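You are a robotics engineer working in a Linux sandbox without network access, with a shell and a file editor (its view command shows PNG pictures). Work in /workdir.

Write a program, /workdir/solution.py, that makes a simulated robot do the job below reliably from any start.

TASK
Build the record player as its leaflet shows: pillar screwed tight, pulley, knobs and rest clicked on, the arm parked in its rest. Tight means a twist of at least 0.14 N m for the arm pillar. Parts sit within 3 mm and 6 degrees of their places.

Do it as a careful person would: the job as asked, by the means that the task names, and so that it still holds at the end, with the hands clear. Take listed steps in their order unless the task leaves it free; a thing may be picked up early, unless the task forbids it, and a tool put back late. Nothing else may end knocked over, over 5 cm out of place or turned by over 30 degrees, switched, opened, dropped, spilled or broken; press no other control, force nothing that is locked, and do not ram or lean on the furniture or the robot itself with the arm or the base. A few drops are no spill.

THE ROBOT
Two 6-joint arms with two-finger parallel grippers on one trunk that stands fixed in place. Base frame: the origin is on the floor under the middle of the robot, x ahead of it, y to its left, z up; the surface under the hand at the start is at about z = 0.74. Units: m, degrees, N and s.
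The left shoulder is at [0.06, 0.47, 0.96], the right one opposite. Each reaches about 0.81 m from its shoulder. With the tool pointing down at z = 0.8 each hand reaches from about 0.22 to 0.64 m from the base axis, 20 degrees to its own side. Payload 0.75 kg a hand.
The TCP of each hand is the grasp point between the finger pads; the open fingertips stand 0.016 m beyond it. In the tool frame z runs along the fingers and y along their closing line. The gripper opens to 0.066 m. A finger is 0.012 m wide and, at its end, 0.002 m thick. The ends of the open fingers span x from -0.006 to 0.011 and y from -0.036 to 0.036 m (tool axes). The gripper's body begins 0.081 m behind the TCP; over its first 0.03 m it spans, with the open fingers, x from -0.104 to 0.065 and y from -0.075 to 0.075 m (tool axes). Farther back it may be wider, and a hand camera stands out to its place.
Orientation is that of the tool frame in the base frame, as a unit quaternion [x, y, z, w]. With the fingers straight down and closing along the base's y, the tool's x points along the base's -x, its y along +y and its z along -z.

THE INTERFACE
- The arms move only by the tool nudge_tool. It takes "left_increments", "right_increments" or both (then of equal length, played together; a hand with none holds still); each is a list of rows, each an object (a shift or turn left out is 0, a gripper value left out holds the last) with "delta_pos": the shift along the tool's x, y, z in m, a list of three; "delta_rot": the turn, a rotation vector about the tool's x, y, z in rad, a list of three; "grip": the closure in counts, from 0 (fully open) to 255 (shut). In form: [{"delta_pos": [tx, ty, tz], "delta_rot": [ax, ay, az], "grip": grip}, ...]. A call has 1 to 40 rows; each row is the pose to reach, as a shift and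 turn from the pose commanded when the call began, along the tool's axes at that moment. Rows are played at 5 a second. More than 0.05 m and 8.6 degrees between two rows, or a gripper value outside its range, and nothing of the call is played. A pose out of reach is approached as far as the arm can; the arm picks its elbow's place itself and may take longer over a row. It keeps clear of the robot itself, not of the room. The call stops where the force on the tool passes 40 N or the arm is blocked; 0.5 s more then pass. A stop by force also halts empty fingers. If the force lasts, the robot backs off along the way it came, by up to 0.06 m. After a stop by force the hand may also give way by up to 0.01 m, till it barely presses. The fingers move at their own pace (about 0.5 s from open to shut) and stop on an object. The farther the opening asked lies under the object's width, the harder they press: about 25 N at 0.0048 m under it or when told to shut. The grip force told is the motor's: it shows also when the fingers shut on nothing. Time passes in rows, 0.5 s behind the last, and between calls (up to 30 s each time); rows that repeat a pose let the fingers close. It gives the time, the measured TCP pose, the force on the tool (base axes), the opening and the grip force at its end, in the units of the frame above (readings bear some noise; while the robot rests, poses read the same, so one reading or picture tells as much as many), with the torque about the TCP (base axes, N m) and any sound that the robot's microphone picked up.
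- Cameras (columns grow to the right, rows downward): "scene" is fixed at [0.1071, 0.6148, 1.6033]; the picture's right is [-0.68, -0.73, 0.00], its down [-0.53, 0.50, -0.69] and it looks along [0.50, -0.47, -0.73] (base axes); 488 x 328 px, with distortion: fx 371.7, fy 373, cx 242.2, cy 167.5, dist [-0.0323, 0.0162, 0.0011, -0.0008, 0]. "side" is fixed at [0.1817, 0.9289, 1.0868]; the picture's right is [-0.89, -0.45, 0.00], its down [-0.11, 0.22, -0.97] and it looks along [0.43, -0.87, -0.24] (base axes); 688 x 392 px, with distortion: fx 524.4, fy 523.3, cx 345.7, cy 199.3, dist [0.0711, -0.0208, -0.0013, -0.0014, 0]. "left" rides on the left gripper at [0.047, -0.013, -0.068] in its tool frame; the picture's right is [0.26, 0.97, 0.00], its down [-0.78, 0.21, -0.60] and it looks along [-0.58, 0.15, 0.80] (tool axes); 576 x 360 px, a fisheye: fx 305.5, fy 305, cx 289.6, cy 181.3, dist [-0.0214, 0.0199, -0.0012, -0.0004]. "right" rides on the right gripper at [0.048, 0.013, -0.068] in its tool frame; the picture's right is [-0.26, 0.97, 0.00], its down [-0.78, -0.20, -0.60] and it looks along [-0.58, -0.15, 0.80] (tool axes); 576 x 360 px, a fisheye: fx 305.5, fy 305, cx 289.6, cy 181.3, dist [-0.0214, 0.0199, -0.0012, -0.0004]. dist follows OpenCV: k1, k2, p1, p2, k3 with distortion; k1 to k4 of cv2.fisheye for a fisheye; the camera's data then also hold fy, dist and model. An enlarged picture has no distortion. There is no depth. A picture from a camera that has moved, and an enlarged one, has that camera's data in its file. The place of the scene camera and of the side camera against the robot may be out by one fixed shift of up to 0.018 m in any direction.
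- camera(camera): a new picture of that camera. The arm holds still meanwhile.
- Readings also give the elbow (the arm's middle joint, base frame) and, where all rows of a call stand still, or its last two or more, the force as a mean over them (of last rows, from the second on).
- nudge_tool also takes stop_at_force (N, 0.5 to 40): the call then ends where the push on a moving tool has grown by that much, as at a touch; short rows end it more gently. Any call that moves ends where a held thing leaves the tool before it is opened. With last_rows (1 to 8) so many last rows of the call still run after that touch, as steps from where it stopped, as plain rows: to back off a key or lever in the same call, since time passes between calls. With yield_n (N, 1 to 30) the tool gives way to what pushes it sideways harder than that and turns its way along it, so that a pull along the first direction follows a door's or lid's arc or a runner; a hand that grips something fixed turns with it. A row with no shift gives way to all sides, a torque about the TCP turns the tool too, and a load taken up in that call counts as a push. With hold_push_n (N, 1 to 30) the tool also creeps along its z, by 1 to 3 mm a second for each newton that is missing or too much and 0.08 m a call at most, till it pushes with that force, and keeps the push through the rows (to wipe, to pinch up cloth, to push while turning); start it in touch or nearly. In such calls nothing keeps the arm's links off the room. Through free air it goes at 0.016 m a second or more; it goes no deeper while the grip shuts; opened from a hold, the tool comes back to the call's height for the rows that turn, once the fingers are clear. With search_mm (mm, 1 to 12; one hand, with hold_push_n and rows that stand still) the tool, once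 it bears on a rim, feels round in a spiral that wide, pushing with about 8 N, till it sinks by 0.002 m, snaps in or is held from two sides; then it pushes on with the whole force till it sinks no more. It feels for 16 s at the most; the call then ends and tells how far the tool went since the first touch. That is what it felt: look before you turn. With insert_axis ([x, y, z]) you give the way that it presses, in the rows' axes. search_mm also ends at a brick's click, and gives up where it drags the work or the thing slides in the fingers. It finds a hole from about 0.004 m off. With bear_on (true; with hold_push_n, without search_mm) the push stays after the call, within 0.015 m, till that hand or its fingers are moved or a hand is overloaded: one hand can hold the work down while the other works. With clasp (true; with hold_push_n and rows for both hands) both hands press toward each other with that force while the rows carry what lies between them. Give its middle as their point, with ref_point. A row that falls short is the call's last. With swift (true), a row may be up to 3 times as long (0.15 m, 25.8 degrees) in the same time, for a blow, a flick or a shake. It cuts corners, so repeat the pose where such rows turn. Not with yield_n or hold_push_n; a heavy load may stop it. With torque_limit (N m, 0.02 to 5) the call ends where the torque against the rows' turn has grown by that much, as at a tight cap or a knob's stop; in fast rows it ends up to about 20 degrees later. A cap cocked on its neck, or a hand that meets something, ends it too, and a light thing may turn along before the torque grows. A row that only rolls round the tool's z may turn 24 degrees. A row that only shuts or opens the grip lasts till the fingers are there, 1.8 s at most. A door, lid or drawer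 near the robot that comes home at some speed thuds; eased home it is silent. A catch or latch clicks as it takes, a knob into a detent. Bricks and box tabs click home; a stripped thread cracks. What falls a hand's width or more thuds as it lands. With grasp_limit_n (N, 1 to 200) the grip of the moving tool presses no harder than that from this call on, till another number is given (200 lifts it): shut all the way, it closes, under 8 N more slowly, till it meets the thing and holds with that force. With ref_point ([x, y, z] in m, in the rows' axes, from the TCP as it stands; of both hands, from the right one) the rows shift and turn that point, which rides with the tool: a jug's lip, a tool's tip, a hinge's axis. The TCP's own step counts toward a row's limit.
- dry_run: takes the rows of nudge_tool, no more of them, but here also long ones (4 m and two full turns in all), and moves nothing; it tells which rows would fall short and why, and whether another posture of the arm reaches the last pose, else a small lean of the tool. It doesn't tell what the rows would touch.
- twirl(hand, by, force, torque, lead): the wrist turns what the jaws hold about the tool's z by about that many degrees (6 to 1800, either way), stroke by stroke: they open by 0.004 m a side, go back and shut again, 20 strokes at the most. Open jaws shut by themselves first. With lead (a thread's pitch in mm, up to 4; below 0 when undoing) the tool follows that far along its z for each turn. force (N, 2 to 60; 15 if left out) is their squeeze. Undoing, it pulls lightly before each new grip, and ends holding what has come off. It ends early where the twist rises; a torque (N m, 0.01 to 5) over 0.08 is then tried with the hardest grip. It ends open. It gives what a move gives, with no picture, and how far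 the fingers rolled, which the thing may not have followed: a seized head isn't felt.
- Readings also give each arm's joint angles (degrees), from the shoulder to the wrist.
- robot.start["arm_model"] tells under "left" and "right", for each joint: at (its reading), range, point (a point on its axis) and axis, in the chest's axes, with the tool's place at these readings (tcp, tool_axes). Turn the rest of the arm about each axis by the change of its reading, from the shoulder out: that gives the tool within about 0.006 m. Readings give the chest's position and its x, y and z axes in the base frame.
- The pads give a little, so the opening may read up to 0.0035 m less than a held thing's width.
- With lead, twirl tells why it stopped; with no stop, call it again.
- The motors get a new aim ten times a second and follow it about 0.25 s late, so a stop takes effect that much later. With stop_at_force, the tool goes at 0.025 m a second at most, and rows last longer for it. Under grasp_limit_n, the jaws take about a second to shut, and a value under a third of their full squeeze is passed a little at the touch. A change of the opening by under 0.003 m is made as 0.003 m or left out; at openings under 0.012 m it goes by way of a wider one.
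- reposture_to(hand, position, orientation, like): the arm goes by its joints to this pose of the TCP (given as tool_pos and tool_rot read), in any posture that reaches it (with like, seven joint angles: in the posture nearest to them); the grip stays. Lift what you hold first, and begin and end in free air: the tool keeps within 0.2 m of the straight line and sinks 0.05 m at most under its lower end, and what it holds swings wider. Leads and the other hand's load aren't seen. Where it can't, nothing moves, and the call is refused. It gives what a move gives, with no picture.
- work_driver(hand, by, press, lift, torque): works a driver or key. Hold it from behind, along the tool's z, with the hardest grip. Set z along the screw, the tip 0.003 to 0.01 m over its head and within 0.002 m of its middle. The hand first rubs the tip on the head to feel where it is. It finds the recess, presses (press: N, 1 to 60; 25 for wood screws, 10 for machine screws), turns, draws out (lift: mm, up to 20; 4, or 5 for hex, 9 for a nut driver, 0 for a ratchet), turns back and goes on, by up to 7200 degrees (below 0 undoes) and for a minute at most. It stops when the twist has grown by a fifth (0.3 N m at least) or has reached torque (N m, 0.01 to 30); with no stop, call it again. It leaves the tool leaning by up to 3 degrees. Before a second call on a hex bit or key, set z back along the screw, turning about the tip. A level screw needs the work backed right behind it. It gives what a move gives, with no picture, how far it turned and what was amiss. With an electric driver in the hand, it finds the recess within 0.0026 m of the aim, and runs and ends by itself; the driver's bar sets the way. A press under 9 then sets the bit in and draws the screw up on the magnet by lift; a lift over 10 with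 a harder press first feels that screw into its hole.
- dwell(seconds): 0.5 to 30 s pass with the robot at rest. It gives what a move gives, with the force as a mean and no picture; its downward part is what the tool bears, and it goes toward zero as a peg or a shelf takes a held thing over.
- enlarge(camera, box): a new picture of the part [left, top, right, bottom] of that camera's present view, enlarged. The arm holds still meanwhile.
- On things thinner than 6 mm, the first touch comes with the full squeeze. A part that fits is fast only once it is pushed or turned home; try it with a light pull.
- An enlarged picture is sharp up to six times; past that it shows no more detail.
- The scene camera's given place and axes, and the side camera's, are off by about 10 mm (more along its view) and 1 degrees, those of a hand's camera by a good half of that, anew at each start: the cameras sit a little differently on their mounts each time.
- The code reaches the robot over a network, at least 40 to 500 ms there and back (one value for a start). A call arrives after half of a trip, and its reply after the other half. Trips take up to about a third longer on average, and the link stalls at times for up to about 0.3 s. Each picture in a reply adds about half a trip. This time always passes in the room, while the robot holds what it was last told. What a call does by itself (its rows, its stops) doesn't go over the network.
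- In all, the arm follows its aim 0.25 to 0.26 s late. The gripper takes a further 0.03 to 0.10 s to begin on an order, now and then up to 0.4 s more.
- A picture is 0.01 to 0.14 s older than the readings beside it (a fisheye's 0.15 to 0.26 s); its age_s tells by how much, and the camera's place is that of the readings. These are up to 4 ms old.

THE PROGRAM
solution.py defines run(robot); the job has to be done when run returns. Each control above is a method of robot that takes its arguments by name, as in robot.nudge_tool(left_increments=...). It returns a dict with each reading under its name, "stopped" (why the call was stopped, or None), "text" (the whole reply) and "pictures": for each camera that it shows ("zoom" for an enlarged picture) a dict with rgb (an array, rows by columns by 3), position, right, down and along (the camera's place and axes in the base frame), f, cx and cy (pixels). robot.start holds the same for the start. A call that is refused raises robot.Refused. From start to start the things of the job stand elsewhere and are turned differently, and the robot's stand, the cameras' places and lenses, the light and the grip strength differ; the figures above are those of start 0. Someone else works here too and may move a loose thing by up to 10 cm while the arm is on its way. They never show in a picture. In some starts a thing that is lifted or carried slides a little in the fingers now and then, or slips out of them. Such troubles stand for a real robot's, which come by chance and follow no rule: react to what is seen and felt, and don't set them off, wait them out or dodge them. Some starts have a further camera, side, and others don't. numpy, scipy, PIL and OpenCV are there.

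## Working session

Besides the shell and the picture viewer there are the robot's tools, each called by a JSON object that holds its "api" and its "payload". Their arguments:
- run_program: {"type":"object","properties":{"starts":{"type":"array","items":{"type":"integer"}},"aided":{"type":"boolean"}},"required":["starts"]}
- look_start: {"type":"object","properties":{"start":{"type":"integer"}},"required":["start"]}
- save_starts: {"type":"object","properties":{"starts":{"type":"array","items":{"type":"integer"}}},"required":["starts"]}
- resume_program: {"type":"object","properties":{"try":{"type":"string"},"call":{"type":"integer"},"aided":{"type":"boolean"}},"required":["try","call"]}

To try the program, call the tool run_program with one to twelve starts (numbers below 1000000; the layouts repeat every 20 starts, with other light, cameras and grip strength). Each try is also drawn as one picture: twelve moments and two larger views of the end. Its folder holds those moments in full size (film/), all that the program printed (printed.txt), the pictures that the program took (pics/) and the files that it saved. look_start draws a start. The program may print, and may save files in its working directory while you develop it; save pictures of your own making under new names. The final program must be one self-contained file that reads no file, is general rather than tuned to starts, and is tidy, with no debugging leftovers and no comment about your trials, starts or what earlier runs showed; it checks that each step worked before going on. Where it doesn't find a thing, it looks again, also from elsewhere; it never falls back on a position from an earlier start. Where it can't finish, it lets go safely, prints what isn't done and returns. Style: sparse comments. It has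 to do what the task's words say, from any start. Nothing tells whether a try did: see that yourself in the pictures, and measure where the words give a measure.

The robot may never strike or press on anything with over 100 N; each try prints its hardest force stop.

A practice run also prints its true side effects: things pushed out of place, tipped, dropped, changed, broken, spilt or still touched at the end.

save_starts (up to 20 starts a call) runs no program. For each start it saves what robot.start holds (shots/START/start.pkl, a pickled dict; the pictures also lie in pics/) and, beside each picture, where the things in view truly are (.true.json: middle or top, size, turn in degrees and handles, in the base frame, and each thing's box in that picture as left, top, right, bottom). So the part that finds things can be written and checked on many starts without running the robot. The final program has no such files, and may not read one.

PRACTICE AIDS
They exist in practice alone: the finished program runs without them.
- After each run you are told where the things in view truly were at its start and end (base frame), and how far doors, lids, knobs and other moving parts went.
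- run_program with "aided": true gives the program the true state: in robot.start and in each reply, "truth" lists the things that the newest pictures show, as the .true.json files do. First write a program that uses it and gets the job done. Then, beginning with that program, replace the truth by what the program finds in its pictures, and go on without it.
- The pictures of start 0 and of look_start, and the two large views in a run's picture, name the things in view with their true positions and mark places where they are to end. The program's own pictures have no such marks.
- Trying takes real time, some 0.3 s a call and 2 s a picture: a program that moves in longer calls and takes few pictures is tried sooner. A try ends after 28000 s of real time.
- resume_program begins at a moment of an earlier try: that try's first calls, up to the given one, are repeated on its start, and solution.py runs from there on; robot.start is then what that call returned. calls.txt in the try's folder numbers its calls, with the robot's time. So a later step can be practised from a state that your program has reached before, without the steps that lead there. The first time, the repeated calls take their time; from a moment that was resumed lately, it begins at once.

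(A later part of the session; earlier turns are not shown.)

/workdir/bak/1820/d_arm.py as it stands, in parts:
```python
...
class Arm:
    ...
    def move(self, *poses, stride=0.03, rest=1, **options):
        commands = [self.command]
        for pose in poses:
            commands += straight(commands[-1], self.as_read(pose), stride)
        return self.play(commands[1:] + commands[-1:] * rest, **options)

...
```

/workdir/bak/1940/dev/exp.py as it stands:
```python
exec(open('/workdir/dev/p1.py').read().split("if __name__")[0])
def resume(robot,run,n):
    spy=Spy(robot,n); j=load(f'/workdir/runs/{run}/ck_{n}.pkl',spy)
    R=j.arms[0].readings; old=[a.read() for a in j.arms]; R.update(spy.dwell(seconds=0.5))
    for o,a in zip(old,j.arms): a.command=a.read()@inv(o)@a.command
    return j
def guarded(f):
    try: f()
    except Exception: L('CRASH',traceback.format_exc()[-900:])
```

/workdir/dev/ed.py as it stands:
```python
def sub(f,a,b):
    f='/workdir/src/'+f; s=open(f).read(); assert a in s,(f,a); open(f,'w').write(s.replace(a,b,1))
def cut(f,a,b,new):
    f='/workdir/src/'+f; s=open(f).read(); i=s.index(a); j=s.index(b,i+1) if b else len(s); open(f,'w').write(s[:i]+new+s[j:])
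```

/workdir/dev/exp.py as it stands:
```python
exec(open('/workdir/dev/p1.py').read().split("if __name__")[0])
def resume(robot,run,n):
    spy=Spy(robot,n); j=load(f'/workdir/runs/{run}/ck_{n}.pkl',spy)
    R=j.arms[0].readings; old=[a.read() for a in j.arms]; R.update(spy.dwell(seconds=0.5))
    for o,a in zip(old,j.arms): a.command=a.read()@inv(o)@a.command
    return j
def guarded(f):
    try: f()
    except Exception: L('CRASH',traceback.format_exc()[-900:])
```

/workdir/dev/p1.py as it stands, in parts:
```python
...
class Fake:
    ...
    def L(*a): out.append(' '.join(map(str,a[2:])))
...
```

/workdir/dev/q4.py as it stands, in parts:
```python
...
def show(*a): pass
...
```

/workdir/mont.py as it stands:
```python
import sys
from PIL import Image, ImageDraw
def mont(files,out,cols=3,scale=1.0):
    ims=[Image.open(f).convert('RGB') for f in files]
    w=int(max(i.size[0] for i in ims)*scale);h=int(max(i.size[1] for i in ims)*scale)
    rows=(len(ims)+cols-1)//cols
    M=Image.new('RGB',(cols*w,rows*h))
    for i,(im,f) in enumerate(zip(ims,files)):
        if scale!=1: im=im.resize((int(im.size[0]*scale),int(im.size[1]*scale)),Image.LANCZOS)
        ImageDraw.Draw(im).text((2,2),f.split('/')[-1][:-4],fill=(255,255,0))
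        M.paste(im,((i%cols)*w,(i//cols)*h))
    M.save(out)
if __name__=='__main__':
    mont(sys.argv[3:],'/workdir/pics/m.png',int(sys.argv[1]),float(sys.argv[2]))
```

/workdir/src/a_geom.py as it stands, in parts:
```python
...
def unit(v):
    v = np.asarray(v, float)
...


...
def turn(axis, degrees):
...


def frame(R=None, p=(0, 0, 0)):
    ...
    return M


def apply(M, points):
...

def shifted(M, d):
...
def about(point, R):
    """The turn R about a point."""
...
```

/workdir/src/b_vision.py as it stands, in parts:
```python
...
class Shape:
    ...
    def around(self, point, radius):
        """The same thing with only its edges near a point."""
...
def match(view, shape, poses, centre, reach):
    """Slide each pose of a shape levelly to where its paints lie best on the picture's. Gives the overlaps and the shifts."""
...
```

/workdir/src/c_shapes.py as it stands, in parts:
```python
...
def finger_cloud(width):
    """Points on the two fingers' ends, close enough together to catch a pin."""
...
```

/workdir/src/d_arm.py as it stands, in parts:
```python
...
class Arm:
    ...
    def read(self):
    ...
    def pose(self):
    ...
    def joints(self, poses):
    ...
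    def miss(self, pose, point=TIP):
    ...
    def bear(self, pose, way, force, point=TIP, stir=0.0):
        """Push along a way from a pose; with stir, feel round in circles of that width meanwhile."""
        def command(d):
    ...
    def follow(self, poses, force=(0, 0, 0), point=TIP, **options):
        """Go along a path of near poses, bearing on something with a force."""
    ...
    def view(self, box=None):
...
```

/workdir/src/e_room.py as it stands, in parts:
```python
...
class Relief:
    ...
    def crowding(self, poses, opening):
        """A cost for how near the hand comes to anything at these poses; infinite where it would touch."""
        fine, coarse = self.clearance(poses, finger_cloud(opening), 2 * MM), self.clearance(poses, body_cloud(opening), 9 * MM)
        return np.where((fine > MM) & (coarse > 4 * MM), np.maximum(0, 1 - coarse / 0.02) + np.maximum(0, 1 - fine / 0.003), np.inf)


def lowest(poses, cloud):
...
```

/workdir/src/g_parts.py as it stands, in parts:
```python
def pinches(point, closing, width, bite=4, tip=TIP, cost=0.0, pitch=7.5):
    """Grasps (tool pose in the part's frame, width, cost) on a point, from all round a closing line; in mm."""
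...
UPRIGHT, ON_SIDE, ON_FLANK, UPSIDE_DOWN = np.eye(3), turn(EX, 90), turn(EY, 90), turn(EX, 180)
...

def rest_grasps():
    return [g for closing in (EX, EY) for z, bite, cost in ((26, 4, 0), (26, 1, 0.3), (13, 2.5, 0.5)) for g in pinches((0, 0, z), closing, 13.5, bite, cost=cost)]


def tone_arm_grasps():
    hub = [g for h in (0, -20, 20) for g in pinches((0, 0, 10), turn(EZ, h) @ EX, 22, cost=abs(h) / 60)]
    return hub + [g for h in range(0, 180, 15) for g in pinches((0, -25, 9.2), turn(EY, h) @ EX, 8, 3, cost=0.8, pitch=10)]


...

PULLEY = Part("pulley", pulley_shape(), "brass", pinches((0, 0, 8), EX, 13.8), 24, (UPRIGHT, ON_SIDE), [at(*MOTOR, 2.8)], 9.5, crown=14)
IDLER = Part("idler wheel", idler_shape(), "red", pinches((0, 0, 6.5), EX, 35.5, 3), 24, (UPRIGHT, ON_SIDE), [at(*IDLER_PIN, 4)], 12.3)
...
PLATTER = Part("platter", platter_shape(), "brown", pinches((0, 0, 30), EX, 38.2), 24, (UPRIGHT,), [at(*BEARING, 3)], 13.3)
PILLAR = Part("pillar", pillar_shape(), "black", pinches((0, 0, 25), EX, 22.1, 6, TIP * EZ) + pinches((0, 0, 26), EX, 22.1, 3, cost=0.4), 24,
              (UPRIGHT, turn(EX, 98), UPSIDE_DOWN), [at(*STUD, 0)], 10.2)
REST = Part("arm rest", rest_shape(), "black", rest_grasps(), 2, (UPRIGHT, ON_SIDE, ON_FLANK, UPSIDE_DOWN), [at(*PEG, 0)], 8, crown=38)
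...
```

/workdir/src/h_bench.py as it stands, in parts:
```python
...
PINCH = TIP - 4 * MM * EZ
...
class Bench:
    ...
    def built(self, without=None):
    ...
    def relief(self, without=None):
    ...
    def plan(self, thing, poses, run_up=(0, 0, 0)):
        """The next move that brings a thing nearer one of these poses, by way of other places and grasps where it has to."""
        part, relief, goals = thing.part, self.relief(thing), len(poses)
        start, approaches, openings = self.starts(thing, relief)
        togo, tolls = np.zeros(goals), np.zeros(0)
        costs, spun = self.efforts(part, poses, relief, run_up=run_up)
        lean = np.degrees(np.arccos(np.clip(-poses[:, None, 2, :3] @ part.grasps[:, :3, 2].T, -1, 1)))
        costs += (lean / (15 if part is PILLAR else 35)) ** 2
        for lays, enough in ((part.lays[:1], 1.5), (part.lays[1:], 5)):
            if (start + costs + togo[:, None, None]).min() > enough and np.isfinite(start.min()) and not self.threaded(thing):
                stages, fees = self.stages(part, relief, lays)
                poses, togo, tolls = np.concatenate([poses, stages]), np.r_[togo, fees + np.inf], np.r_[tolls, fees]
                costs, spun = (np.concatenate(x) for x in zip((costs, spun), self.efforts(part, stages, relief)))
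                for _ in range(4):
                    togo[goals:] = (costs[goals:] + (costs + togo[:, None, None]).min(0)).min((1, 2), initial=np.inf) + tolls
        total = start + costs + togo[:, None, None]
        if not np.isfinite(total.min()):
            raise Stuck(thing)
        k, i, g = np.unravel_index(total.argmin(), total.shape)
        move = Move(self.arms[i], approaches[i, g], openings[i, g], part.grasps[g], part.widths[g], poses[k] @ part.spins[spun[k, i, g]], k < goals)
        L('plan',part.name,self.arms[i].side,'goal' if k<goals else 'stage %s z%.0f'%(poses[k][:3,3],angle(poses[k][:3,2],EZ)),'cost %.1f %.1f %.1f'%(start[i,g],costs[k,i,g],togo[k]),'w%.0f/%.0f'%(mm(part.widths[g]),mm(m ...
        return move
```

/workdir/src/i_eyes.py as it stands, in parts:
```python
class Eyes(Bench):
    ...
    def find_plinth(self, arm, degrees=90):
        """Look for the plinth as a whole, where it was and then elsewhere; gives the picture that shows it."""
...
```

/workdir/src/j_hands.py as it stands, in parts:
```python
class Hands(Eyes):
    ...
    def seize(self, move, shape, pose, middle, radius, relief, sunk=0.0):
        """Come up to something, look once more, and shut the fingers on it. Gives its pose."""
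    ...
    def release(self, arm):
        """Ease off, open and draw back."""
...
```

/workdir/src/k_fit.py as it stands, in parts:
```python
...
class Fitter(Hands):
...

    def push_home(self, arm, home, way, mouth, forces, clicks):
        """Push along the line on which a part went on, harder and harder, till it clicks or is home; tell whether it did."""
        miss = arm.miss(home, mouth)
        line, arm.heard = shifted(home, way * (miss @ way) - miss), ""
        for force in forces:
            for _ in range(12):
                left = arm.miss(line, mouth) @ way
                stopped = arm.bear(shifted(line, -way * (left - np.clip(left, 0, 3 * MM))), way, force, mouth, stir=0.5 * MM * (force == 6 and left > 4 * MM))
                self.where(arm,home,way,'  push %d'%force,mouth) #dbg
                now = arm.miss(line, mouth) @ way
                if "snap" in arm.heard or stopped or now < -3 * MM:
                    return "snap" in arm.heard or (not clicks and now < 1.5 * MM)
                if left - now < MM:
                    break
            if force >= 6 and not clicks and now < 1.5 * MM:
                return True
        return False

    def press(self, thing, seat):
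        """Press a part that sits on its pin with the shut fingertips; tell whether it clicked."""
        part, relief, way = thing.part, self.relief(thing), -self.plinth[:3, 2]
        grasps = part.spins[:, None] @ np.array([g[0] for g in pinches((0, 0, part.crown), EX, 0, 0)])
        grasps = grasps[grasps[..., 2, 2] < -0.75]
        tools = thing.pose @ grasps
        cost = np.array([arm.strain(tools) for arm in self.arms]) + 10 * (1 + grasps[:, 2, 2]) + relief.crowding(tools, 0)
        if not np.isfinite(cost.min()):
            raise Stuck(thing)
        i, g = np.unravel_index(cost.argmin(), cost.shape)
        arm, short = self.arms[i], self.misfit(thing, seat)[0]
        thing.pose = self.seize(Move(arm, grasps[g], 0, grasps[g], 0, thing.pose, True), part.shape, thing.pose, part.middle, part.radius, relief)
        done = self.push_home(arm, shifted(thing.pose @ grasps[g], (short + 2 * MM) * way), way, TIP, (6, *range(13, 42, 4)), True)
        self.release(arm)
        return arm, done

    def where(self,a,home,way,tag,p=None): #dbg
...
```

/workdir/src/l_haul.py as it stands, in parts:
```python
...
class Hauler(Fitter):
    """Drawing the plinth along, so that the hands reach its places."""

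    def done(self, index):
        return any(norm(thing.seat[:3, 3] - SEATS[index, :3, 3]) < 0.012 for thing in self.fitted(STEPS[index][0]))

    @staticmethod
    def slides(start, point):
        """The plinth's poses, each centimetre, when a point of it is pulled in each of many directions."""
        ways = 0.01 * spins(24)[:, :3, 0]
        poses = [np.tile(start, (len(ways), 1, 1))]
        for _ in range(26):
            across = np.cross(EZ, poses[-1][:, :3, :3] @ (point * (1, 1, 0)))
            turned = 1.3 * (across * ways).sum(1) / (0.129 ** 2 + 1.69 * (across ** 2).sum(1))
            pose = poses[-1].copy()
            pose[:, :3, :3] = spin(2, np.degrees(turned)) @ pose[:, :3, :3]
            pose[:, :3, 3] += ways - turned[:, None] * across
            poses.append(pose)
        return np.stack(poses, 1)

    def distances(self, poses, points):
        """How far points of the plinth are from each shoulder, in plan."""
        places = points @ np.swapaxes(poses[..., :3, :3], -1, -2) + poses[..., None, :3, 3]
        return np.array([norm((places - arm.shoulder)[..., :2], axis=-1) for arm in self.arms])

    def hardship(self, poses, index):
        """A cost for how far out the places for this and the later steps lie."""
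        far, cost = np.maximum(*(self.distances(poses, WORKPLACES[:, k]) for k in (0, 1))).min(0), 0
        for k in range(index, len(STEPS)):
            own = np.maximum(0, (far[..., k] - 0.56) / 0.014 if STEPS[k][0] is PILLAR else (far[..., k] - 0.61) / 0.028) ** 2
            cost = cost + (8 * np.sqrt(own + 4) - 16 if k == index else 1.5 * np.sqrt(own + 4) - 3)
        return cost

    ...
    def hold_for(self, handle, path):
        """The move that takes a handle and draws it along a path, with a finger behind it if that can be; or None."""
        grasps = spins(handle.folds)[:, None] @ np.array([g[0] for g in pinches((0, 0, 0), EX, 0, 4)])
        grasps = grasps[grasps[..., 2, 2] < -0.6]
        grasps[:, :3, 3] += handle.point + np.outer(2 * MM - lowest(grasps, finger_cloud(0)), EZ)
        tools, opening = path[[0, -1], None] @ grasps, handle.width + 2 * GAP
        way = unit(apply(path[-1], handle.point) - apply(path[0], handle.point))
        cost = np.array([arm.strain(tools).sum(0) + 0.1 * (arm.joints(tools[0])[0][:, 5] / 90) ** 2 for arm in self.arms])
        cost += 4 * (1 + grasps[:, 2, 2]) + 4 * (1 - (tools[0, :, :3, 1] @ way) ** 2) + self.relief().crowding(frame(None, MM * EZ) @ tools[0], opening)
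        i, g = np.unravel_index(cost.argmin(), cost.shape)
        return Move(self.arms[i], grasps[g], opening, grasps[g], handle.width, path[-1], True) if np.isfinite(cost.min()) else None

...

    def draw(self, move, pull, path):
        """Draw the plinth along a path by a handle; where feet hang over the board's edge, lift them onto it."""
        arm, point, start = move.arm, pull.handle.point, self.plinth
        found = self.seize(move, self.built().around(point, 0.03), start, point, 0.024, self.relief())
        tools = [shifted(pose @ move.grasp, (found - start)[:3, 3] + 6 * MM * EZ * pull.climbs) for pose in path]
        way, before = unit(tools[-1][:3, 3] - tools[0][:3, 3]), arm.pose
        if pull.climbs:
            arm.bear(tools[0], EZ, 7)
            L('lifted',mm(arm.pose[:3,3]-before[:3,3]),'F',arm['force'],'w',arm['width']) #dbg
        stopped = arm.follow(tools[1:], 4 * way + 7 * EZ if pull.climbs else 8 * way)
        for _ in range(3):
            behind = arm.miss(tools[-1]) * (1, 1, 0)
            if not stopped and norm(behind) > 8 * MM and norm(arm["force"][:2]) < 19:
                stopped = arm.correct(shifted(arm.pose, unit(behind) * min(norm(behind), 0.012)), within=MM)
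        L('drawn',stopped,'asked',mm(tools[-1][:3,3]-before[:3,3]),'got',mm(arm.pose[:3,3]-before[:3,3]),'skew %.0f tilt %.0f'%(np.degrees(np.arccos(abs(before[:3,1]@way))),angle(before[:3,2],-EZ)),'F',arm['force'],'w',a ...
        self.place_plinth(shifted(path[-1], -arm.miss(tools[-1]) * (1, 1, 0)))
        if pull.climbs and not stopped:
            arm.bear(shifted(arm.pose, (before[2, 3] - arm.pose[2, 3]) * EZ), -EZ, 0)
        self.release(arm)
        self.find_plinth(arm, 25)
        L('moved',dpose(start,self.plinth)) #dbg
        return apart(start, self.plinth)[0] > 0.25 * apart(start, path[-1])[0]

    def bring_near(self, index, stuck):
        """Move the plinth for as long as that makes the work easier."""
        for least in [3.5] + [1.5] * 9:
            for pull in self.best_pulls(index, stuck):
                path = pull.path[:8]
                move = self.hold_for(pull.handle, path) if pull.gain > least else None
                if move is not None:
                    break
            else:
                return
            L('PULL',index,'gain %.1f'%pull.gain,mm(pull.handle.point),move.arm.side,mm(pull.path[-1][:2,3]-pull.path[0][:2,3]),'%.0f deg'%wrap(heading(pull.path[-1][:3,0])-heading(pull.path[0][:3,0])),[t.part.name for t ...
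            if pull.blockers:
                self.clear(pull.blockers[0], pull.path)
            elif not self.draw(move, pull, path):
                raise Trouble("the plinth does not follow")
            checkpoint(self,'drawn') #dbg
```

```bash
cd /workdir; grep -v "^     feed" runs/026_start92/log.txt | sed -E 's/ +/ /g' | paste -s -d' \n' | cut -c1-190; python mont.py 4 0.6 runs/026_start92/v_00[0-3].jpg
```

```text
start [([0.624, -0.151, 0.778], -17.0, 1), ([0.542, -0.061, 0.754], -96.0, 0)] pregrasp met 0.74 [ 1.3 2.1 -0.7] [-0.7 -1.4 -0.4] 0
at grasp True [-0.7 0.7 0.6] [ 1.9 1. -0.1] way [-0.966 0.259 0. ] closing [-0.291 -0.957 -0.007] z [ 0.602 -0.177 -0.779]
2 [-1.2 -0.6 1.9] [ 8.3 4.8 -10. ] 0.0054   [([0.624, -0.151, 0.778], -17.0, 1), ([0.542, -0.061, 0.754], -96.0, 0)]
3.5 [-1.5 -0.9 2.3] [ 6.7 3.5 -13.2] 0.0054   [([0.624, -0.151, 0.779], -17.0, 1), ([0.542, -0.061, 0.754], -96.0, 0)]
5 [-1. -0.9 1.4] [10. 6.1 -9.8] 0.0054   [([0.624, -0.151, 0.778], -17.0, 1), ([0.542, -0.061, 0.754], -96.0, 0)]
6.5 [-1.3 -0.9 1.6] [ 7.9 3.7 -10.8] 0.0054   [([0.624, -0.151, 0.778], -17.0, 1), ([0.542, -0.061, 0.754], -96.0, 0)]
8 [-1. -1.1 1.4] [ 10.5 6.9 -10.3] 0.0054   [([0.624, -0.151, 0.778], -17.0, 1), ([0.542, -0.061, 0.754], -96.0, 0)]
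10 [-1.6 -1.2 2.6] [ 0.6 0.8 -10.5] 0.0054   [([0.624, -0.151, 0.779], -17.0, 0), ([0.542, -0.061, 0.754], -96.0, 0)]
1 None [-2.2 -0.9 3.6] [ 11.2 5.2 -15.5] 0.0054   [([0.623, -0.152, 0.78], -18.0, 0), ([0.542, -0.061, 0.754], -96.0, 0)]
2 None [-5.3 -3.9 5.2] [19.4 10.2 -8.3] 0.0054   [([0.621, -0.154, 0.779], -19.0, 0), ([0.542, -0.061, 0.754], -96.0, 0)]
3 None [-5.6 -3.8 5.1] [28.4 12.4 -7.6] 0.0054   [([0.621, -0.154, 0.779], -19.0, 0), ([0.542, -0.061, 0.754], -96.0, 0)]
4 None [-8.3 -5. 5.3] [19.7 7.7 -7.9] 0.0054   [([0.619, -0.154, 0.779], -20.0, 0), ([0.542, -0.061, 0.754], -96.0, 0)]
5 None [-9.8 -5.9 5.5] [23.2 6.9 -9.5] 0.0054   [([0.618, -0.155, 0.779], -20.0, 0), ([0.542, -0.061, 0.754], -96.0, 0)]
6 None [-10.1 -5.5 5.6] [ 20.6 6.7 -10.8] 0.0054   [([0.617, -0.155, 0.779], -20.0, 0), ([0.542, -0.061, 0.754], -96.0, 0)]
7 None [-9.3 -3.8 4.7] [28.5 7. -6.9] 0.0054   [([0.618, -0.154, 0.78], -20.0, 2), ([0.542, -0.061, 0.754], -96.0, 0)]
8 stopped in row 2 (right hand): the arm was blocked; the commanded pose is now the measured one [-10.6 -4.9 4.1] [-3.1 -1.5 -0.5] 0.0054   [([0.617, -0.154, 0.78], -20.0, 0), ([0.542, -0.06
find plinth met 0.74 [-5.8 -5.1 1.2] [ 0.4 -1.2 -2.4] 4 end [([0.617, -0.154, 0.779], -20.0, 0), ([0.542, -0.061, 0.754], -96.0, 0)]
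```

View /workdir/pics/m.png

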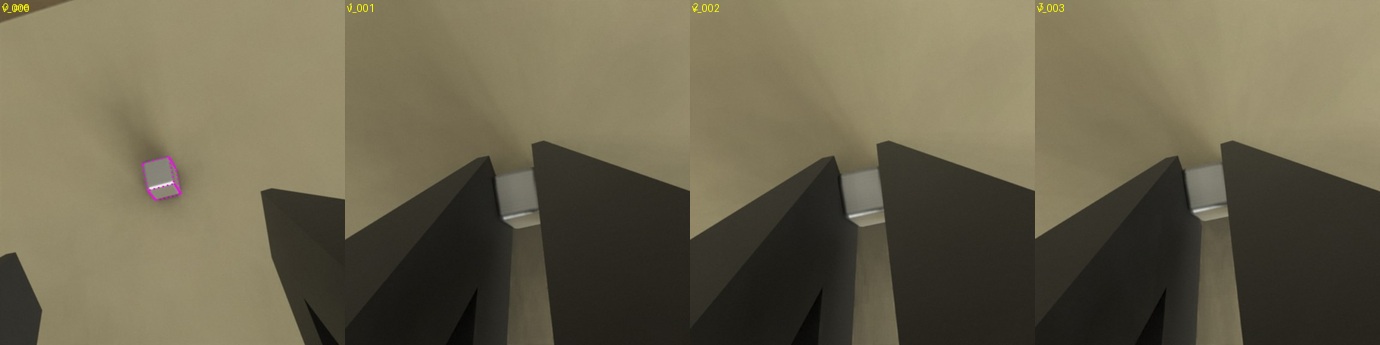

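```bash
cd /workdir; sed -n '/CK drawn call 60/,/CK drawn call 177/p' runs/024_start92/log.txt | grep -E "^at grasp|^pregrasp|^lifted" | head -15| sed -E 's/ +/ /g' | cut -c1-100; awk '/^--- 6[89] |^--- 7[0-2] /,/^left_j/' runs/024_start92/texts.txt | grep -E "^---|^t:" | tr '\n' ' '; echo; python - <<'E'
import re
T=open('/workdir/runs/024_start92/texts.txt').read().split('--- ')
for t in T[66:73]:
    print(t.split('\n')[0], *[l for l in t.split('\n') if re.match(r't:|right_(tool_pos|force|width|gripper)|heard|stopped',l)])
E
grep "^     feed" runs/026_start92/log.txt | head -14 | tr '\n' ';' | sed -E 's/ +/ /g'
```

```text
pregrasp met 0.75 [ 1.2 2.1 -0.8] [-0.8 -1.5 -0.5] 14
at grasp True [-1.1 1.7 0.9] [1.8 0.8 0. ]
lifted [ 0.8 8.9 23.3] F [-2.2 0.7 -7.2] w 0.0054
pregrasp met 0.77 [ 1.4 1.7 -0.9] [-0.5 -1.6 -0.4] 17
at grasp True [-0. 1.2 0.7] [1.7 1.2 0.1]
lifted [ 0.8 7.2 18.9] F [-8.8 -3.8 -7.6] w 0.0054
pregrasp met 0.76 [ 1.3 1.4 -0.9] [-1. -1.8 -0.3] 20
at grasp True [-0.3 1. 2.1] [ 1.9 1. -0.3]
lifted [-0.5 5.9 19.7] F [-6.7 -3.5 -6.8] w 0.0054
pregrasp met 0.74 [0.7 2.4 2.2] [ 1.8 -1.6 -0.6] 23
at grasp True [ 0.1 -0.8 0. ] [-1.2 -0. -0.1]
lifted [ 5.3 4.5 26.7] F [ 1.3 -0.2 -0.3] w 0.0
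pregrasp met 0.75 [0.7 2.5 2. ] [ 2.3 -1.4 -0.5] 36
at grasp True [ 0.2 -1.2 0.6] [-1.1 0.2 -0. ]
lifted [ 1.9 9. 20.3] F [-9. -1. -7.8] w 0.0058
--- 68 nudge_tool {'right_increments': 1} t: 181.3 --- 69 nudge_tool {'right_increments': 1} t: 182.3 --- 70 nudge_tool {'right_increments': 1} t: 183.6 --- 71 nudge_tool {'right_increments': 1} t: 184.7 --- 72 nudge_tool {'right_increments': 10} t: 187.6 
66 nudge_tool {'right_increments': 1} t: 179.2 right_tool_pos: [0.6763, -0.1832, 0.8147] right_force: [-3.7, -3.1, 0.6] right_width: 0.0221 right_gripper_force: 0.0
67 nudge_tool {'right_increments': 1} t: 180.2 right_tool_pos: [0.6778, -0.1834, 0.8127] right_force: [-6.0, -3.3, 0.8] right_width: 0.0221 right_gripper_force: 0.0
68 nudge_tool {'right_increments': 1} t: 181.3 right_tool_pos: [0.6787, -0.1856, 0.8111] right_force: [-3.7, -3.1, 1.0] right_width: 0.0221 right_gripper_force: 0.0
69 nudge_tool {'right_increments': 1} t: 182.3 right_tool_pos: [0.679, -0.1861, 0.8081] right_force: [-5.8, -2.7, 1.2] right_width: 0.0221 right_gripper_force: 0.2
70 nudge_tool {'right_increments': 1} t: 183.6 right_tool_pos: [0.6799, -0.1855, 0.8081] right_force: [-4.0, -3.4, 0.8] right_width: 0.0054 right_gripper_force: 32.8
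71 nudge_tool {'right_increments': 1} t: 184.7 right_tool_pos: [0.6799, -0.1854, 0.808] right_force: [-6.8, -3.9, 1.1] right_width: 0.0054 right_gripper_force: 33.1
72 nudge_tool {'right_increments': 10} t: 187.6 right_tool_pos: [0.6809, -0.177, 0.8316] right_force: [-2.2, 0.7, -7.2] right_width: 0.0054 right_gripper_force: 32.7
 feed go [ 2.4 -2.2 -5.2] [0.1 0.2 0.3] [ 0.127 -0.758 -0.136 -0.513 -0.008 0.169]; feed 18.2 side 4.5 F 2.5 66; feed 10.1 side 0.8 F 3.1 67; feed 6.7 side 1.7 F 2.7 68; feed 2.9 side 1.2 F 3.0 69; feed 1.4 side 1.3 F 2.9 70; feed -0.5 side 0.5 F 3.8 71; feed go [ 1.9 -2.6 -7.7] [ 1.6 -0.4 -0.5] [-0.074 -1.455 0.995 -1. -0.44 0.582];
```

```bash
cd /workdir; python - <<'E'
import re
T=open('/workdir/runs/026_start92/texts.txt').read().split('--- ')
known=r't:|(left|right)_|chest|left joints|right joints|stops so far|$'
for t in T[12:44]:
    if 'nudge' in t.split('\n')[0]:
        print(t.split('\n')[0][:3],t.split('\n')[0][-4:], *[l[6:] for l in t.split('\n') if re.match(r'right_(force|joint )',l)],[l[:330] for l in t.split('\n')[1:] if not re.match(known,l)])
E
```

```text
72  : 1} force: [-5.5, -2.3, 2.4] joint angles: [32.3, 63.8, 0.0, 41.4, -36.3, 50.3, -114.2] []
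73  : 1} force: [-5.3, -2.7, 2.5] joint angles: [32.3, 63.9, 0.0, 41.3, -36.3, 50.3, -114.2] []
75  : 8} force: [8.3, 4.8, -10.0] joint angles: [32.3, 63.4, 0.0, 41.9, -36.3, 50.4, -114.1] []
77  : 2} force: [6.7, 3.5, -13.2] joint angles: [32.3, 63.3, 0.0, 41.9, -36.0, 50.5, -114.4] []
79  : 2} force: [10.0, 6.1, -9.8] joint angles: [32.4, 63.4, 0.0, 42.1, -36.8, 50.2, -113.8] []
81  : 2} force: [7.9, 3.7, -10.8] joint angles: [32.4, 63.3, 0.0, 42.3, -36.7, 50.1, -113.9] []
83  : 2} force: [10.5, 6.9, -10.3] joint angles: [32.4, 63.3, 0.0, 42.3, -36.8, 50.0, -113.8] []
85  : 2} force: [0.6, 0.8, -10.5] joint angles: [32.4, 63.2, 0.0, 42.3, -36.8, 50.3, -114.0] []
88  : 1} force: [11.2, 5.2, -15.5] joint angles: [32.5, 63.1, 0.0, 42.2, -36.8, 50.8, -113.7] []
90  : 2} force: [19.4, 10.2, -8.3] joint angles: [32.6, 63.2, 0.0, 41.6, -36.8, 52.9, -113.4] []
92  : 2} force: [28.4, 12.4, -7.6] joint angles: [32.8, 62.9, 0.0, 42.3, -37.5, 52.4, -113.0] []
94  : 2} force: [19.7, 7.7, -7.9] joint angles: [32.8, 62.7, 0.0, 42.3, -36.9, 53.3, -113.2] []
96  : 2} force: [23.2, 6.9, -9.5] joint angles: [32.7, 62.7, 0.0, 42.1, -36.2, 54.2, -113.4] []
98  : 2} force: [20.6, 6.7, -10.8] joint angles: [32.7, 62.6, 0.0, 42.1, -36.1, 54.2, -113.4] []
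100 : 2} force: [28.5, 7.0, -6.9] joint angles: [32.9, 62.6, 0.0, 42.6, -37.1, 53.2, -113.3] []
102 : 2} force: [-3.1, -1.5, -0.5] joint angles: [32.9, 62.4, 0.0, 43.0, -37.1, 53.4, -112.4] ['stopped in row 2 (right hand): the arm was blocked; the commanded pose is now the measured one']
```

```bash
cd /workdir; cat > dev/xa.py <<'E'
exec(open('/workdir/dev/exp.py').read())
def tr(j,tag):
    j.robot.truth={}; r=j.robot.camera(camera='scene'); T=j.robot.truth
    L(tag,[(T[k][0]['centre'],T[k][0]['yaw'],T[k][0]['tilt']) for k in('player plinth','green work board') if k in T])
def go(robot):
    j=resume(robot,'024_start92',N); j.ghosts=[]; tr(j,'start')
    h=HANDLES[5]
    for k in (11,):
        path=j.slides(j.plinth,h.point)[k,:7]; m=j.hold_for(h,path); a=m.arm; way=unit(apply(path[-1],h.point)-apply(path[0],h.point))
        m=m._replace(approach=shifted(m.approach,-1.2*MM*EZ))
        j.seize(m,j.built().around(h.point,0.03),j.plinth,h.point,0.024,j.relief()); p0=a.pose
        def st(tag,s=None): L(tag,s,mm(a.pose[:3,3]-p0[:3,3]),a['force'],a['width'],a.heard,mm(a.command[:3,3]-a.read()[:3,3])); tr(j,'   ')
        L('sag',a.sag)
        st('lift',a.bear(shifted(p0,0.006*EZ),EZ,7))
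        v=a.view(WIDE); show(v,[(PLINTH,j.plinth)])
        for i in range(1,7):
            st(i,a.follow([shifted(p0,0.006*EZ+way*0.01*i)],2*way+7*EZ))
            if i==3: v=a.view(WIDE); show(v,[(PLINTH,j.plinth)])
        a.bear(shifted(a.pose,(p0[2,3]-a.pose[2,3])*EZ),-EZ,0)
        j.release(a); j.find_plinth(a,25); tr(j,'end')
N=60
def run(robot): guarded(lambda: go(robot))
E
cp dev/xa.py solution.py
```

```text
(no output)
```

{"api": "resume_program", "payload": {"try": "024_start92", "call": 60}}

```text
start 92: the program ran to its end; ended at 208 s after 34 calls; force stops 0; side effects: none; picture: runs/027_start92/film.png
truly, at the start (base frame, m): player plinth middle [0.672, -0.128, 0.777], turned -5.0 degrees; idler wheel middle [0.415, 0.375, 0.753], turned 46.0 degrees; turntable platter middle [0.623, 0.193, 0.77], turned -96.0 degrees; tone arm middle [0.603, -0.298, 0.76], turned 73.0 degrees; balance weight middle [0.539, -0.412, 0.762], turned -96.0 degrees; pickup head middle [0.413, -0.283, 0.759], turned 64.0 degrees; motor pulley middle [0.521, 0.336, 0.757], turned 74.0 degrees; arm pillar middle [0.637, -0.407, 0.766], turned -28.0 degrees; arm rest middle [0.581, -0.46, 0.757], turned -41.0 degrees; control knob middle [0.435, 0.173, 0.758], turned -101.0 degrees; control knob middle [0.443, 0.299, 0.758], turned 179.0 degrees; green work board middle [0.543, -0.061, 0.754], turned -96.0 degrees
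truly, at the end (base frame, m): player plinth middle [0.623, -0.151, 0.778], turned -17.0 degrees; idler wheel middle [0.414, 0.375, 0.753], turned 46.0 degrees; turntable platter middle [0.622, 0.192, 0.77], turned -96.0 degrees; tone arm middle [0.6, -0.299, 0.76], turned 73.0 degrees; balance weight middle [0.535, -0.412, 0.762], turned -96.0 degrees; pickup head middle [0.41, -0.283, 0.759], turned 64.0 degrees; motor pulley middle [0.52, 0.335, 0.757], turned 74.0 degrees; arm pillar middle [0.633, -0.408, 0.766], turned -29.0 degrees; arm rest middle [0.578, -0.461, 0.757], turned -72.0 degrees; control knob middle [0.433, 0.173, 0.758], turned -102.0 degrees; control knob middle [0.442, 0.299, 0.758], turned 178.0 degrees; green work board middle [0.541, -0.061, 0.754], turned -96.0 degrees
```

```bash
cd /workdir; grep -v "^     feed" runs/027_start92/log.txt | sed -E 's/ +/ /g' | cut -c1-190
```

```text
start []
pregrasp met 0.76 [ 1.3 2.2 -0.9] [-1. -1.5 -0.6] 0
at grasp True [-1.1 0.9 -0.5] [ 1.7 1.1 -0.1]
sag [-0.21 -1.5 1.259 -0.879 -0.949 0.384]
lift None [-0.6 -0.2 1.1] [ 4. 3.5 -9.4] 0.0054 [10. 0.9 42. ]
 []
1 None [-2.8 -0.2 1.2] [26.6 11.3 -9.1] 0.0054 [-2.4 11.5 38.5]
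 []
2 stopped in row 3 (right hand): the held thing left the tool; the commanded pose is now the measured one [-19.2 16.8 18.7] [-0.5 -0.3 -0.3] 0.0 [0. 0. 0.]
 []
3 None [-26.3 12.6 25.8] [ 4.6 2.8 -0.4] 0.0 [ 2.1 2.2 12.5]
 []
4 None [-40.8 14.8 8.5] [ 4.1 2.7 -1.7] 0.0 [ 2.4 1.8 10.9]
 []
5 None [-48.3 17.5 24.3] [ 5.1 4.4 -0.9] 0.0 [ 2.8 3.6 12.3]
 []
6 None [-60. 19.6 11.8] [ 4.3 4.6 -0.7] 0.0 [1.9 2. 6.8]
 []
find plinth met 0.73 [-1.4 -1.3 0. ] [ 0.1 -0. -0.2] 3
end []
```

```bash
cd /workdir; python - <<'E'
import re
for run,ks in (('024',(71,72,73,166,167,168,169,170,171,172)),):
  T=open(f'/workdir/runs/{run}_start92/texts.txt').read().split('--- ')
  for t in T[1:]:
    if int(t.split()[0]) in ks: print(t.split('\n')[0][:3],t.split('\n')[0][-4:], *[l[6:] for l in t.split('\n') if re.match(r'right_(force|joint |tool_pos|width)',l)])
T=open(f'/workdir/runs/027_start92/texts.txt').read().split('--- ')
for t in T[12:20]: print(t.split('\n')[0][:3],t.split('\n')[0][-4:], *[l[6:] for l in t.split('\n') if re.match(r'right_(force|joint |tool_pos|width)',l)])
E
```

```text
71  : 1} tool_pos: [0.6799, -0.1854, 0.808] force: [-6.8, -3.9, 1.1] width: 0.0054 joint angles: [32.3, 63.9, 0.0, 41.0, -36.2, 50.6, -114.3]
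72   10} tool_pos: [0.6809, -0.177, 0.8316] force: [-2.2, 0.7, -7.2] width: 0.0054 joint angles: [32.7, 64.7, 0.0, 34.2, -32.2, 56.3, -120.0]
73  : 9} tool_pos: [0.6366, -0.1253, 0.8278] force: [0.1, -0.1, 0.4] width: 0.0 joint angles: [38.6, 59.6, 0.0, 45.3, -35.2, 51.7, -112.8]
166 : 1} tool_pos: [0.676, -0.2052, 0.8114] force: [-4.1, -0.7, 1.0] width: 0.0221 joint angles: [13.0, 61.7, 0.0, 48.4, 50.8, 50.5, 94.7]
167 : 1} tool_pos: [0.6765, -0.2032, 0.8096] force: [-2.9, 0.2, 1.0] width: 0.0221 joint angles: [13.2, 61.9, 0.0, 48.4, 51.3, 50.0, 94.1]
168 : 1} tool_pos: [0.6768, -0.2042, 0.8086] force: [-5.3, -1.6, 1.8] width: 0.0054 joint angles: [13.1, 62.1, 0.0, 48.4, 51.2, 49.9, 94.2]
169 : 1} tool_pos: [0.6768, -0.2041, 0.8086] force: [-5.2, -2.2, 2.0] width: 0.0054 joint angles: [13.1, 62.1, 0.0, 48.3, 51.2, 49.9, 94.2]
170  10} tool_pos: [0.6787, -0.1942, 0.8293] force: [-9.0, -1.0, -7.8] width: 0.0058 joint angles: [13.9, 63.8, 0.0, 39.8, 45.7, 56.5, 99.9]
171 : 9} tool_pos: [0.6475, -0.1821, 0.8104] force: [15.8, -2.7, -7.4] width: 0.0056 joint angles: [16.0, 57.9, 0.0, 55.2, 49.8, 49.0, 95.3]
172 : 2} tool_pos: [0.631, -0.1557, 0.8102] force: [15.6, -1.0, -8.7] width: 0.0054 joint angles: [18.6, 57.4, 0.0, 56.2, 50.4, 48.9, 95.0]
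72  : 1} tool_pos: [0.68, -0.1848, 0.808] force: [-1.5, 1.0, 5.5] width: 0.0054 joint angles: [32.5, 63.9, 0.0, 41.2, -36.7, 50.4, -114.2]
73   10} tool_pos: [0.6794, -0.185, 0.8091] force: [4.0, 3.5, -9.4] width: 0.0054 joint angles: [32.4, 63.7, 0.0, 41.3, -36.6, 50.5, -114.4]
74  ne'}
75  10]}
76  : 3} tool_pos: [0.677, -0.1847, 0.8091] force: [26.6, 11.3, -9.1] width: 0.0054 joint angles: [32.7, 61.9, 0.0, 45.5, -39.0, 47.6, -111.5]
77  ne'}
78  : 3} tool_pos: [0.6603, -0.1676, 0.8266] force: [-0.5, -0.3, -0.3] width: 0.0 joint angles: [34.8, 58.3, 0.0, 49.3, -39.5, 47.9, -109.9]
79  ne'}
```

```bash
cd /workdir; cat > dev/xa.py <<'E'
exec(open('/workdir/dev/exp.py').read())
def tr(j,tag):
    j.robot.truth={}; r=j.robot.camera(camera='scene'); T=j.robot.truth
    L(tag,[(T[k][0]['centre'],T[k][0]['yaw'],T[k][0]['tilt']) for k in('player plinth','green work board') if k in T])
def hoisted(arm,tools):
    leans=np.arange(-25,25,0.5); options=np.array(tools)[:,None]@np.array([about(PINCH,turn(EY,a)) for a in leans])
    q,stretch=arm.joints(options); miss=np.abs(q[...,1]-arm.joints(arm.pose)[0][1])+0.03*np.abs(leans)+99*(stretch>0.602)
    L('leans',leans[miss.argmin(1)],miss.min(1)); return options[range(len(tools)),miss.argmin(1)]
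def go(robot):
    j=resume(robot,'024_start92',N); j.ghosts=[]; tr(j,'start')
    h=HANDLES[5]
    for k in (11,):
        path=j.slides(j.plinth,h.point)[k,:7]; m=j.hold_for(h,path); a=m.arm; way=unit(apply(path[-1],h.point)-apply(path[0],h.point))
        m=m._replace(approach=shifted(m.approach,-1.2*MM*EZ))
        j.seize(m,j.built().around(h.point,0.03),j.plinth,h.point,0.024,j.relief()); p0=a.pose
        def st(tag,s=None): L(tag,s,mm(-a.miss(p0,PINCH)),a['force'],a['width'],a.heard,a['joint angles']); tr(j,'   ')
        T=hoisted(a,[shifted(p0,0.005*EZ),shifted(p0,0.01*EZ)]+[shifted(p0,0.01*EZ+way*0.008*i) for i in range(1,7)])
        st('lift',a.follow(T[:2],9*EZ))
        for i in range(2,8):
            st(i,a.follow([T[i]],3*way+9*EZ))
        a.bear(shifted(a.pose,(p0[2,3]-a.pose[2,3])*EZ),-EZ,0)
        j.release(a); j.find_plinth(a,25); tr(j,'end')
N=60
def run(robot): guarded(lambda: go(robot))
E
cp dev/xa.py solution.py
```

```text
(no output)
```

{"api": "resume_program", "payload": {"try": "024_start92", "call": 60, "aided": true}}

```text
start 92: the program ran to its end; ended at 206 s after 32 calls; force stops 0; side effects: none; picture: runs/028_start92/film.png
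truly, at the start (base frame, m): player plinth middle [0.672, -0.128, 0.777], turned -5.0 degrees; idler wheel middle [0.415, 0.375, 0.753], turned 46.0 degrees; turntable platter middle [0.623, 0.193, 0.77], turned -96.0 degrees; tone arm middle [0.603, -0.298, 0.76], turned 73.0 degrees; balance weight middle [0.539, -0.412, 0.762], turned -96.0 degrees; pickup head middle [0.413, -0.283, 0.759], turned 64.0 degrees; motor pulley middle [0.521, 0.336, 0.757], turned 74.0 degrees; arm pillar middle [0.637, -0.407, 0.766], turned -28.0 degrees; arm rest middle [0.581, -0.46, 0.757], turned -41.0 degrees; control knob middle [0.435, 0.173, 0.758], turned -101.0 degrees; control knob middle [0.443, 0.299, 0.758], turned 179.0 degrees; green work board middle [0.543, -0.061, 0.754], turned -96.0 degrees
truly, at the end (base frame, m): player plinth middle [0.605, -0.154, 0.779], turned -22.0 degrees; idler wheel middle [0.414, 0.375, 0.753], turned 46.0 degrees; turntable platter middle [0.623, 0.193, 0.77], turned -96.0 degrees; tone arm middle [0.602, -0.299, 0.76], turned 73.0 degrees; balance weight middle [0.537, -0.412, 0.762], turned -96.0 degrees; pickup head middle [0.412, -0.283, 0.759], turned 64.0 degrees; motor pulley middle [0.52, 0.335, 0.757], turned 74.0 degrees; arm pillar middle [0.635, -0.408, 0.766], turned -28.0 degrees; arm rest middle [0.58, -0.46, 0.757], turned -89.0 degrees; control knob middle [0.434, 0.173, 0.758], turned -101.0 degrees; control knob middle [0.442, 0.299, 0.758], turned 179.0 degrees; green work board middle [0.542, -0.061, 0.754], turned -96.0 degrees
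```

```bash
cd /workdir; grep -v "^     feed" runs/028_start92/log.txt | sed -E 's/ +/ /g' | cut -c1-190
```

```text
start [([0.624, -0.151, 0.778], -17.0, 1), ([0.542, -0.061, 0.754], -96.0, 0)]
pregrasp met 0.76 [ 1.3 2.2 -0.9] [-1. -1.5 -0.6] 0
at grasp True [-1.1 1.7 0.6] [1.9 0.9 0. ]
leans [ -1. -2. -5.5 -8.5 -11.5 -14.5 -17. -19.5] [0.041 0.18 0.26 0.317 0.393 0.576 0.542 0.701]
lift None [ 0.2 4.5 12.4] [-3.8 -1.4 -6.5] 0.0054 [ 32.3 64.2 0. 37.5 -33. 53.8 -118.8]
 [([0.625, -0.148, 0.785], -16.0, 3), ([0.542, -0.061, 0.754], -96.0, 0)]
2 None [-4.2 1.1 15.2] [ 3.7 0.5 -8.8] 0.0054 [ 31.6 64. 0. 35.9 -29. 56.7 -121.2]
 [([0.622, -0.15, 0.786], -17.0, 3), ([0.542, -0.061, 0.754], -96.0, 0)]
3 None [-9.4 -2.4 18.9] [ 4.8 -1.4 -8.5] 0.0054 [ 31. 63.8 0. 34.5 -25.7 59.9 -123.1]
 [([0.618, -0.152, 0.788], -19.0, 5), ([0.542, -0.061, 0.754], -96.0, 0)]
4 None [-16.4 -9. 11.1] [ 0.6 -4.5 -6.9] 0.0054 [ 30.3 63.7 0. 34.9 -23.1 61.7 -123.6]
 [([0.613, -0.156, 0.783], -21.0, 2), ([0.542, -0.061, 0.754], -96.0, 0)]
5 None [-23.3 -6.8 10.2] [ 8.4 -0.3 -6.1] 0.0054 [ 30.1 63.8 0. 34.1 -20.3 63.8 -125.3]
 [([0.607, -0.154, 0.783], -21.0, 2), ([0.542, -0.061, 0.754], -96.0, 0)]
6 stopped in row 3 (right hand): the held thing left the tool; the commanded pose is now the measured one [-44. 21. 4.8] [ 5. 2.7 -0.5] 0.0 [ 32.5 63.7 0. 34.5 -17.7 65.1 -127.4]
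 [([0.605, -0.154, 0.779], -22.0, 0), ([0.542, -0.061, 0.754], -96.0, 0)]
7 None [-49.8 22.1 13.5] [ 1.8 0.5 -2.1] 0.0 [ 32.4 63.2 0. 33.1 -15.9 68.2 -128.8]
 [([0.605, -0.154, 0.779], -22.0, 0), ([0.542, -0.061, 0.754], -96.0, 0)]
find plinth met 0.74 [-17.2 -8.9 0.9] [ 0.4 -1.2 -4.3] 1
end [([0.605, -0.154, 0.779], -22.0, 0), ([0.542, -0.061, 0.754], -96.0, 0)]
```

```bash
cd /workdir; cat > /tmp/e1.py <<'E'
exec(open('/workdir/dev/ed.py').read())
# rocking plinth
sub('k_fit.py','def push_home(self, arm, home, way, mouth, forces, clicks):\n        """Push along the line on which a part went on, harder and harder, till it clicks or is home; tell whether it did."""',
 'def push_home(self, arm, home, way, mouth, forces, clicks, give=3 * MM):\n        """Push along the line on which a part went on, harder and harder, till it clicks or is home; tell whether it did.\n        The work may give way by so much."""')
sub('k_fit.py','''                stopped = arm.bear(shifted(line, -way * (left - np.clip(left, 0, 3 * MM))), way, force, mouth, stir=0.5 * MM * (force == 6 and left > 4 * MM))''',
'''                goal = shifted(line, -way * max(0, left - 3 * MM)) if left > 0 else arm.pose
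                stopped = arm.bear(goal, way, force, mouth, stir=0.5 * MM * (force == 6 and left > 4 * MM))''')
sub('k_fit.py','now < -3 * MM:','now < -give:')
sub('k_fit.py','(6, *range(13, 42, 4)), True)','(6, *range(13, 42, 4)), True, 0.016)')
# grasps
sub('g_parts.py','"brass", pinches((0, 0, 8), EX, 13.8), 24, (UPRIGHT, ON_SIDE), [at(*MOTOR, 2.8)], 9.5, crown=14)','"brass", pinches((0, 0, 8), EX, 13.8) + pinches((0, 0, 9), EX, 13.8, 2, cost=0.5), 24,\n              (UPRIGHT, ON_SIDE), [at(*MOTOR, 2.8)], 9.5, crown=14)')
sub('g_parts.py','''"black", pinches((0, 0, 25), EX, 22.1, 6, TIP * EZ) + pinches((0, 0, 26), EX, 22.1, 3, cost=0.4), 24,
              (UPRIGHT, turn(EX, 98), UPSIDE_DOWN)''','''"black", pillar_grasps(), 24, (UPRIGHT, turn(EX, 98), UPSIDE_DOWN)''')
sub('g_parts.py','def rest_grasps():','''def pillar_grasps():
    return pinches((0, 0, 25), EX, 22.1, 6, TIP * EZ) + pinches((0, 0, 26), EX, 22.1, 3, cost=0.4) + pinches((0, 0, 6.5), EX, 27, 3, cost=2, pitch=15)


def rest_grasps():''')
sub('g_parts.py','''    return hub + [g for h in range(0, 180, 15) for g in pinches((0, -25, 9.2), turn(EY, h) @ EX, 8, 3, cost=0.8, pitch=10)]''',
'''    return hub + [g for h in range(0, 180, 15) for g in pinches((0, -25, 9.2), turn(EY, h) @ EX, 8, 3, cost=0.8, pitch=10)]''')
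sub('e_room.py','np.where((fine > MM) & (coarse > 4 * MM), np.maximum(0, 1 - coarse / 0.02) + np.maximum(0, 1 - fine / 0.003), np.inf)',
 'np.where((fine > 0) & (coarse > 4 * MM), np.maximum(0, 1 - coarse / 0.02) + np.interp(fine / MM, (0, 1, 3), (5, 0.7, 0)), np.inf)')
sub('h_bench.py','(lean / (15 if part is PILLAR else 35)) ** 2','(lean / (6 if part is PILLAR else 35)) ** 2')
# climbing
cut('l_haul.py','    def draw(self','        for _ in range(3):\n            behind','''    @staticmethod
    def hoisted(arm, tools):
        """The fingertips' path a little higher up, with the hand leaning so that the shoulder, which is weak at long reach, need not rise."""
        leans = np.arange(-25, 25, 0.5)
        tools = np.array([shifted(tools[0], 5 * MM * EZ)] + [shifted(tool, 0.01 * EZ) for tool in tools])
        options = tools[:, None] @ np.array([about(PINCH, turn(EY, a)) for a in leans])
        q, stretch = arm.joints(options)
        cost = np.maximum(0, arm.joints(arm.pose)[0][1] - q[..., 1]) + 0.03 * np.abs(leans) + 99 * (stretch > 0.602)
        return options[range(len(tools)), cost.argmin(1)]

    def draw(self, move, pull, path):
        """Draw the plinth along a path by a handle; where feet hang over the board's edge, lift them onto it."""
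        arm, point, start = move.arm, pull.handle.point, self.plinth
        self.seize(move, self.built().around(point, 0.03), start, point, 0.024, self.relief())
        tools, before = path @ inv(start) @ arm.pose, arm.pose
        way = unit(tools[-1, :3, 3] - tools[0, :3, 3])
        tools = self.hoisted(arm, tools) if pull.climbs else tools[1:]
        stopped = arm.follow(tools, 3 * way + 9 * EZ if pull.climbs else 8 * way)
''')
sub('l_haul.py','''        for _ in range(3):
            behind''','''        for _ in range(0 if pull.climbs else 3):
            behind''')
sub('l_haul.py','path = pull.path[:8]','path = pull.path[:6 if pull.climbs else 8]')
sub('l_haul.py','np.outer(2 * MM - lowest(grasps, finger_cloud(0)), EZ)','np.outer(1.2 * MM - lowest(grasps, finger_cloud(0)), EZ)')
sub('l_haul.py','crowding(frame(None, MM * EZ) @ tools[0], opening)','crowding(frame(None, 2 * MM * EZ) @ tools[0], opening)')
E
python /tmp/e1.py; python dev/p2.py 17 12 1 7 full
```

```text
17 <-39,5 r -19,-30 6 ;> 60lr 61lr 53lr 67lr 62!! 75!! 73!! 75r 77!! 71!! | moved [-20. -31.] rel [120. 109.] 21s
12 <-104,-75 r -53,-12 -6 ; 80,-22 r -192,144 28 climbs; -39,5 r -229,4 7 ; -39,5 r -105,-23 7 ; -39,5 r -38,-8 2 ;> 44l 46l 35lr 46lr 45l 58r 53rr 58r 61r 49r | moved [-266.   -4.] rel [  85. -129.] 8s
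1 62lr 61lr <-39,5 r -55,85 14 ; -39,5 r -21,18 3 ;> 61l 53l 62l 50r 55rrr 50!! 46r 48r | moved [-57.  74.] rel [ -63. -123.] 9s
7 <80,55 r -91,-42 -12 ; -39,5 r 0,-44 -8 ;> 61r 60lr <-39,5 r -64,57 9 ;> 63l 55l 59l 47r 53rr 47r 44r 51rr | moved [-107.  -28.] rel [ 30. -98.] 8s
```

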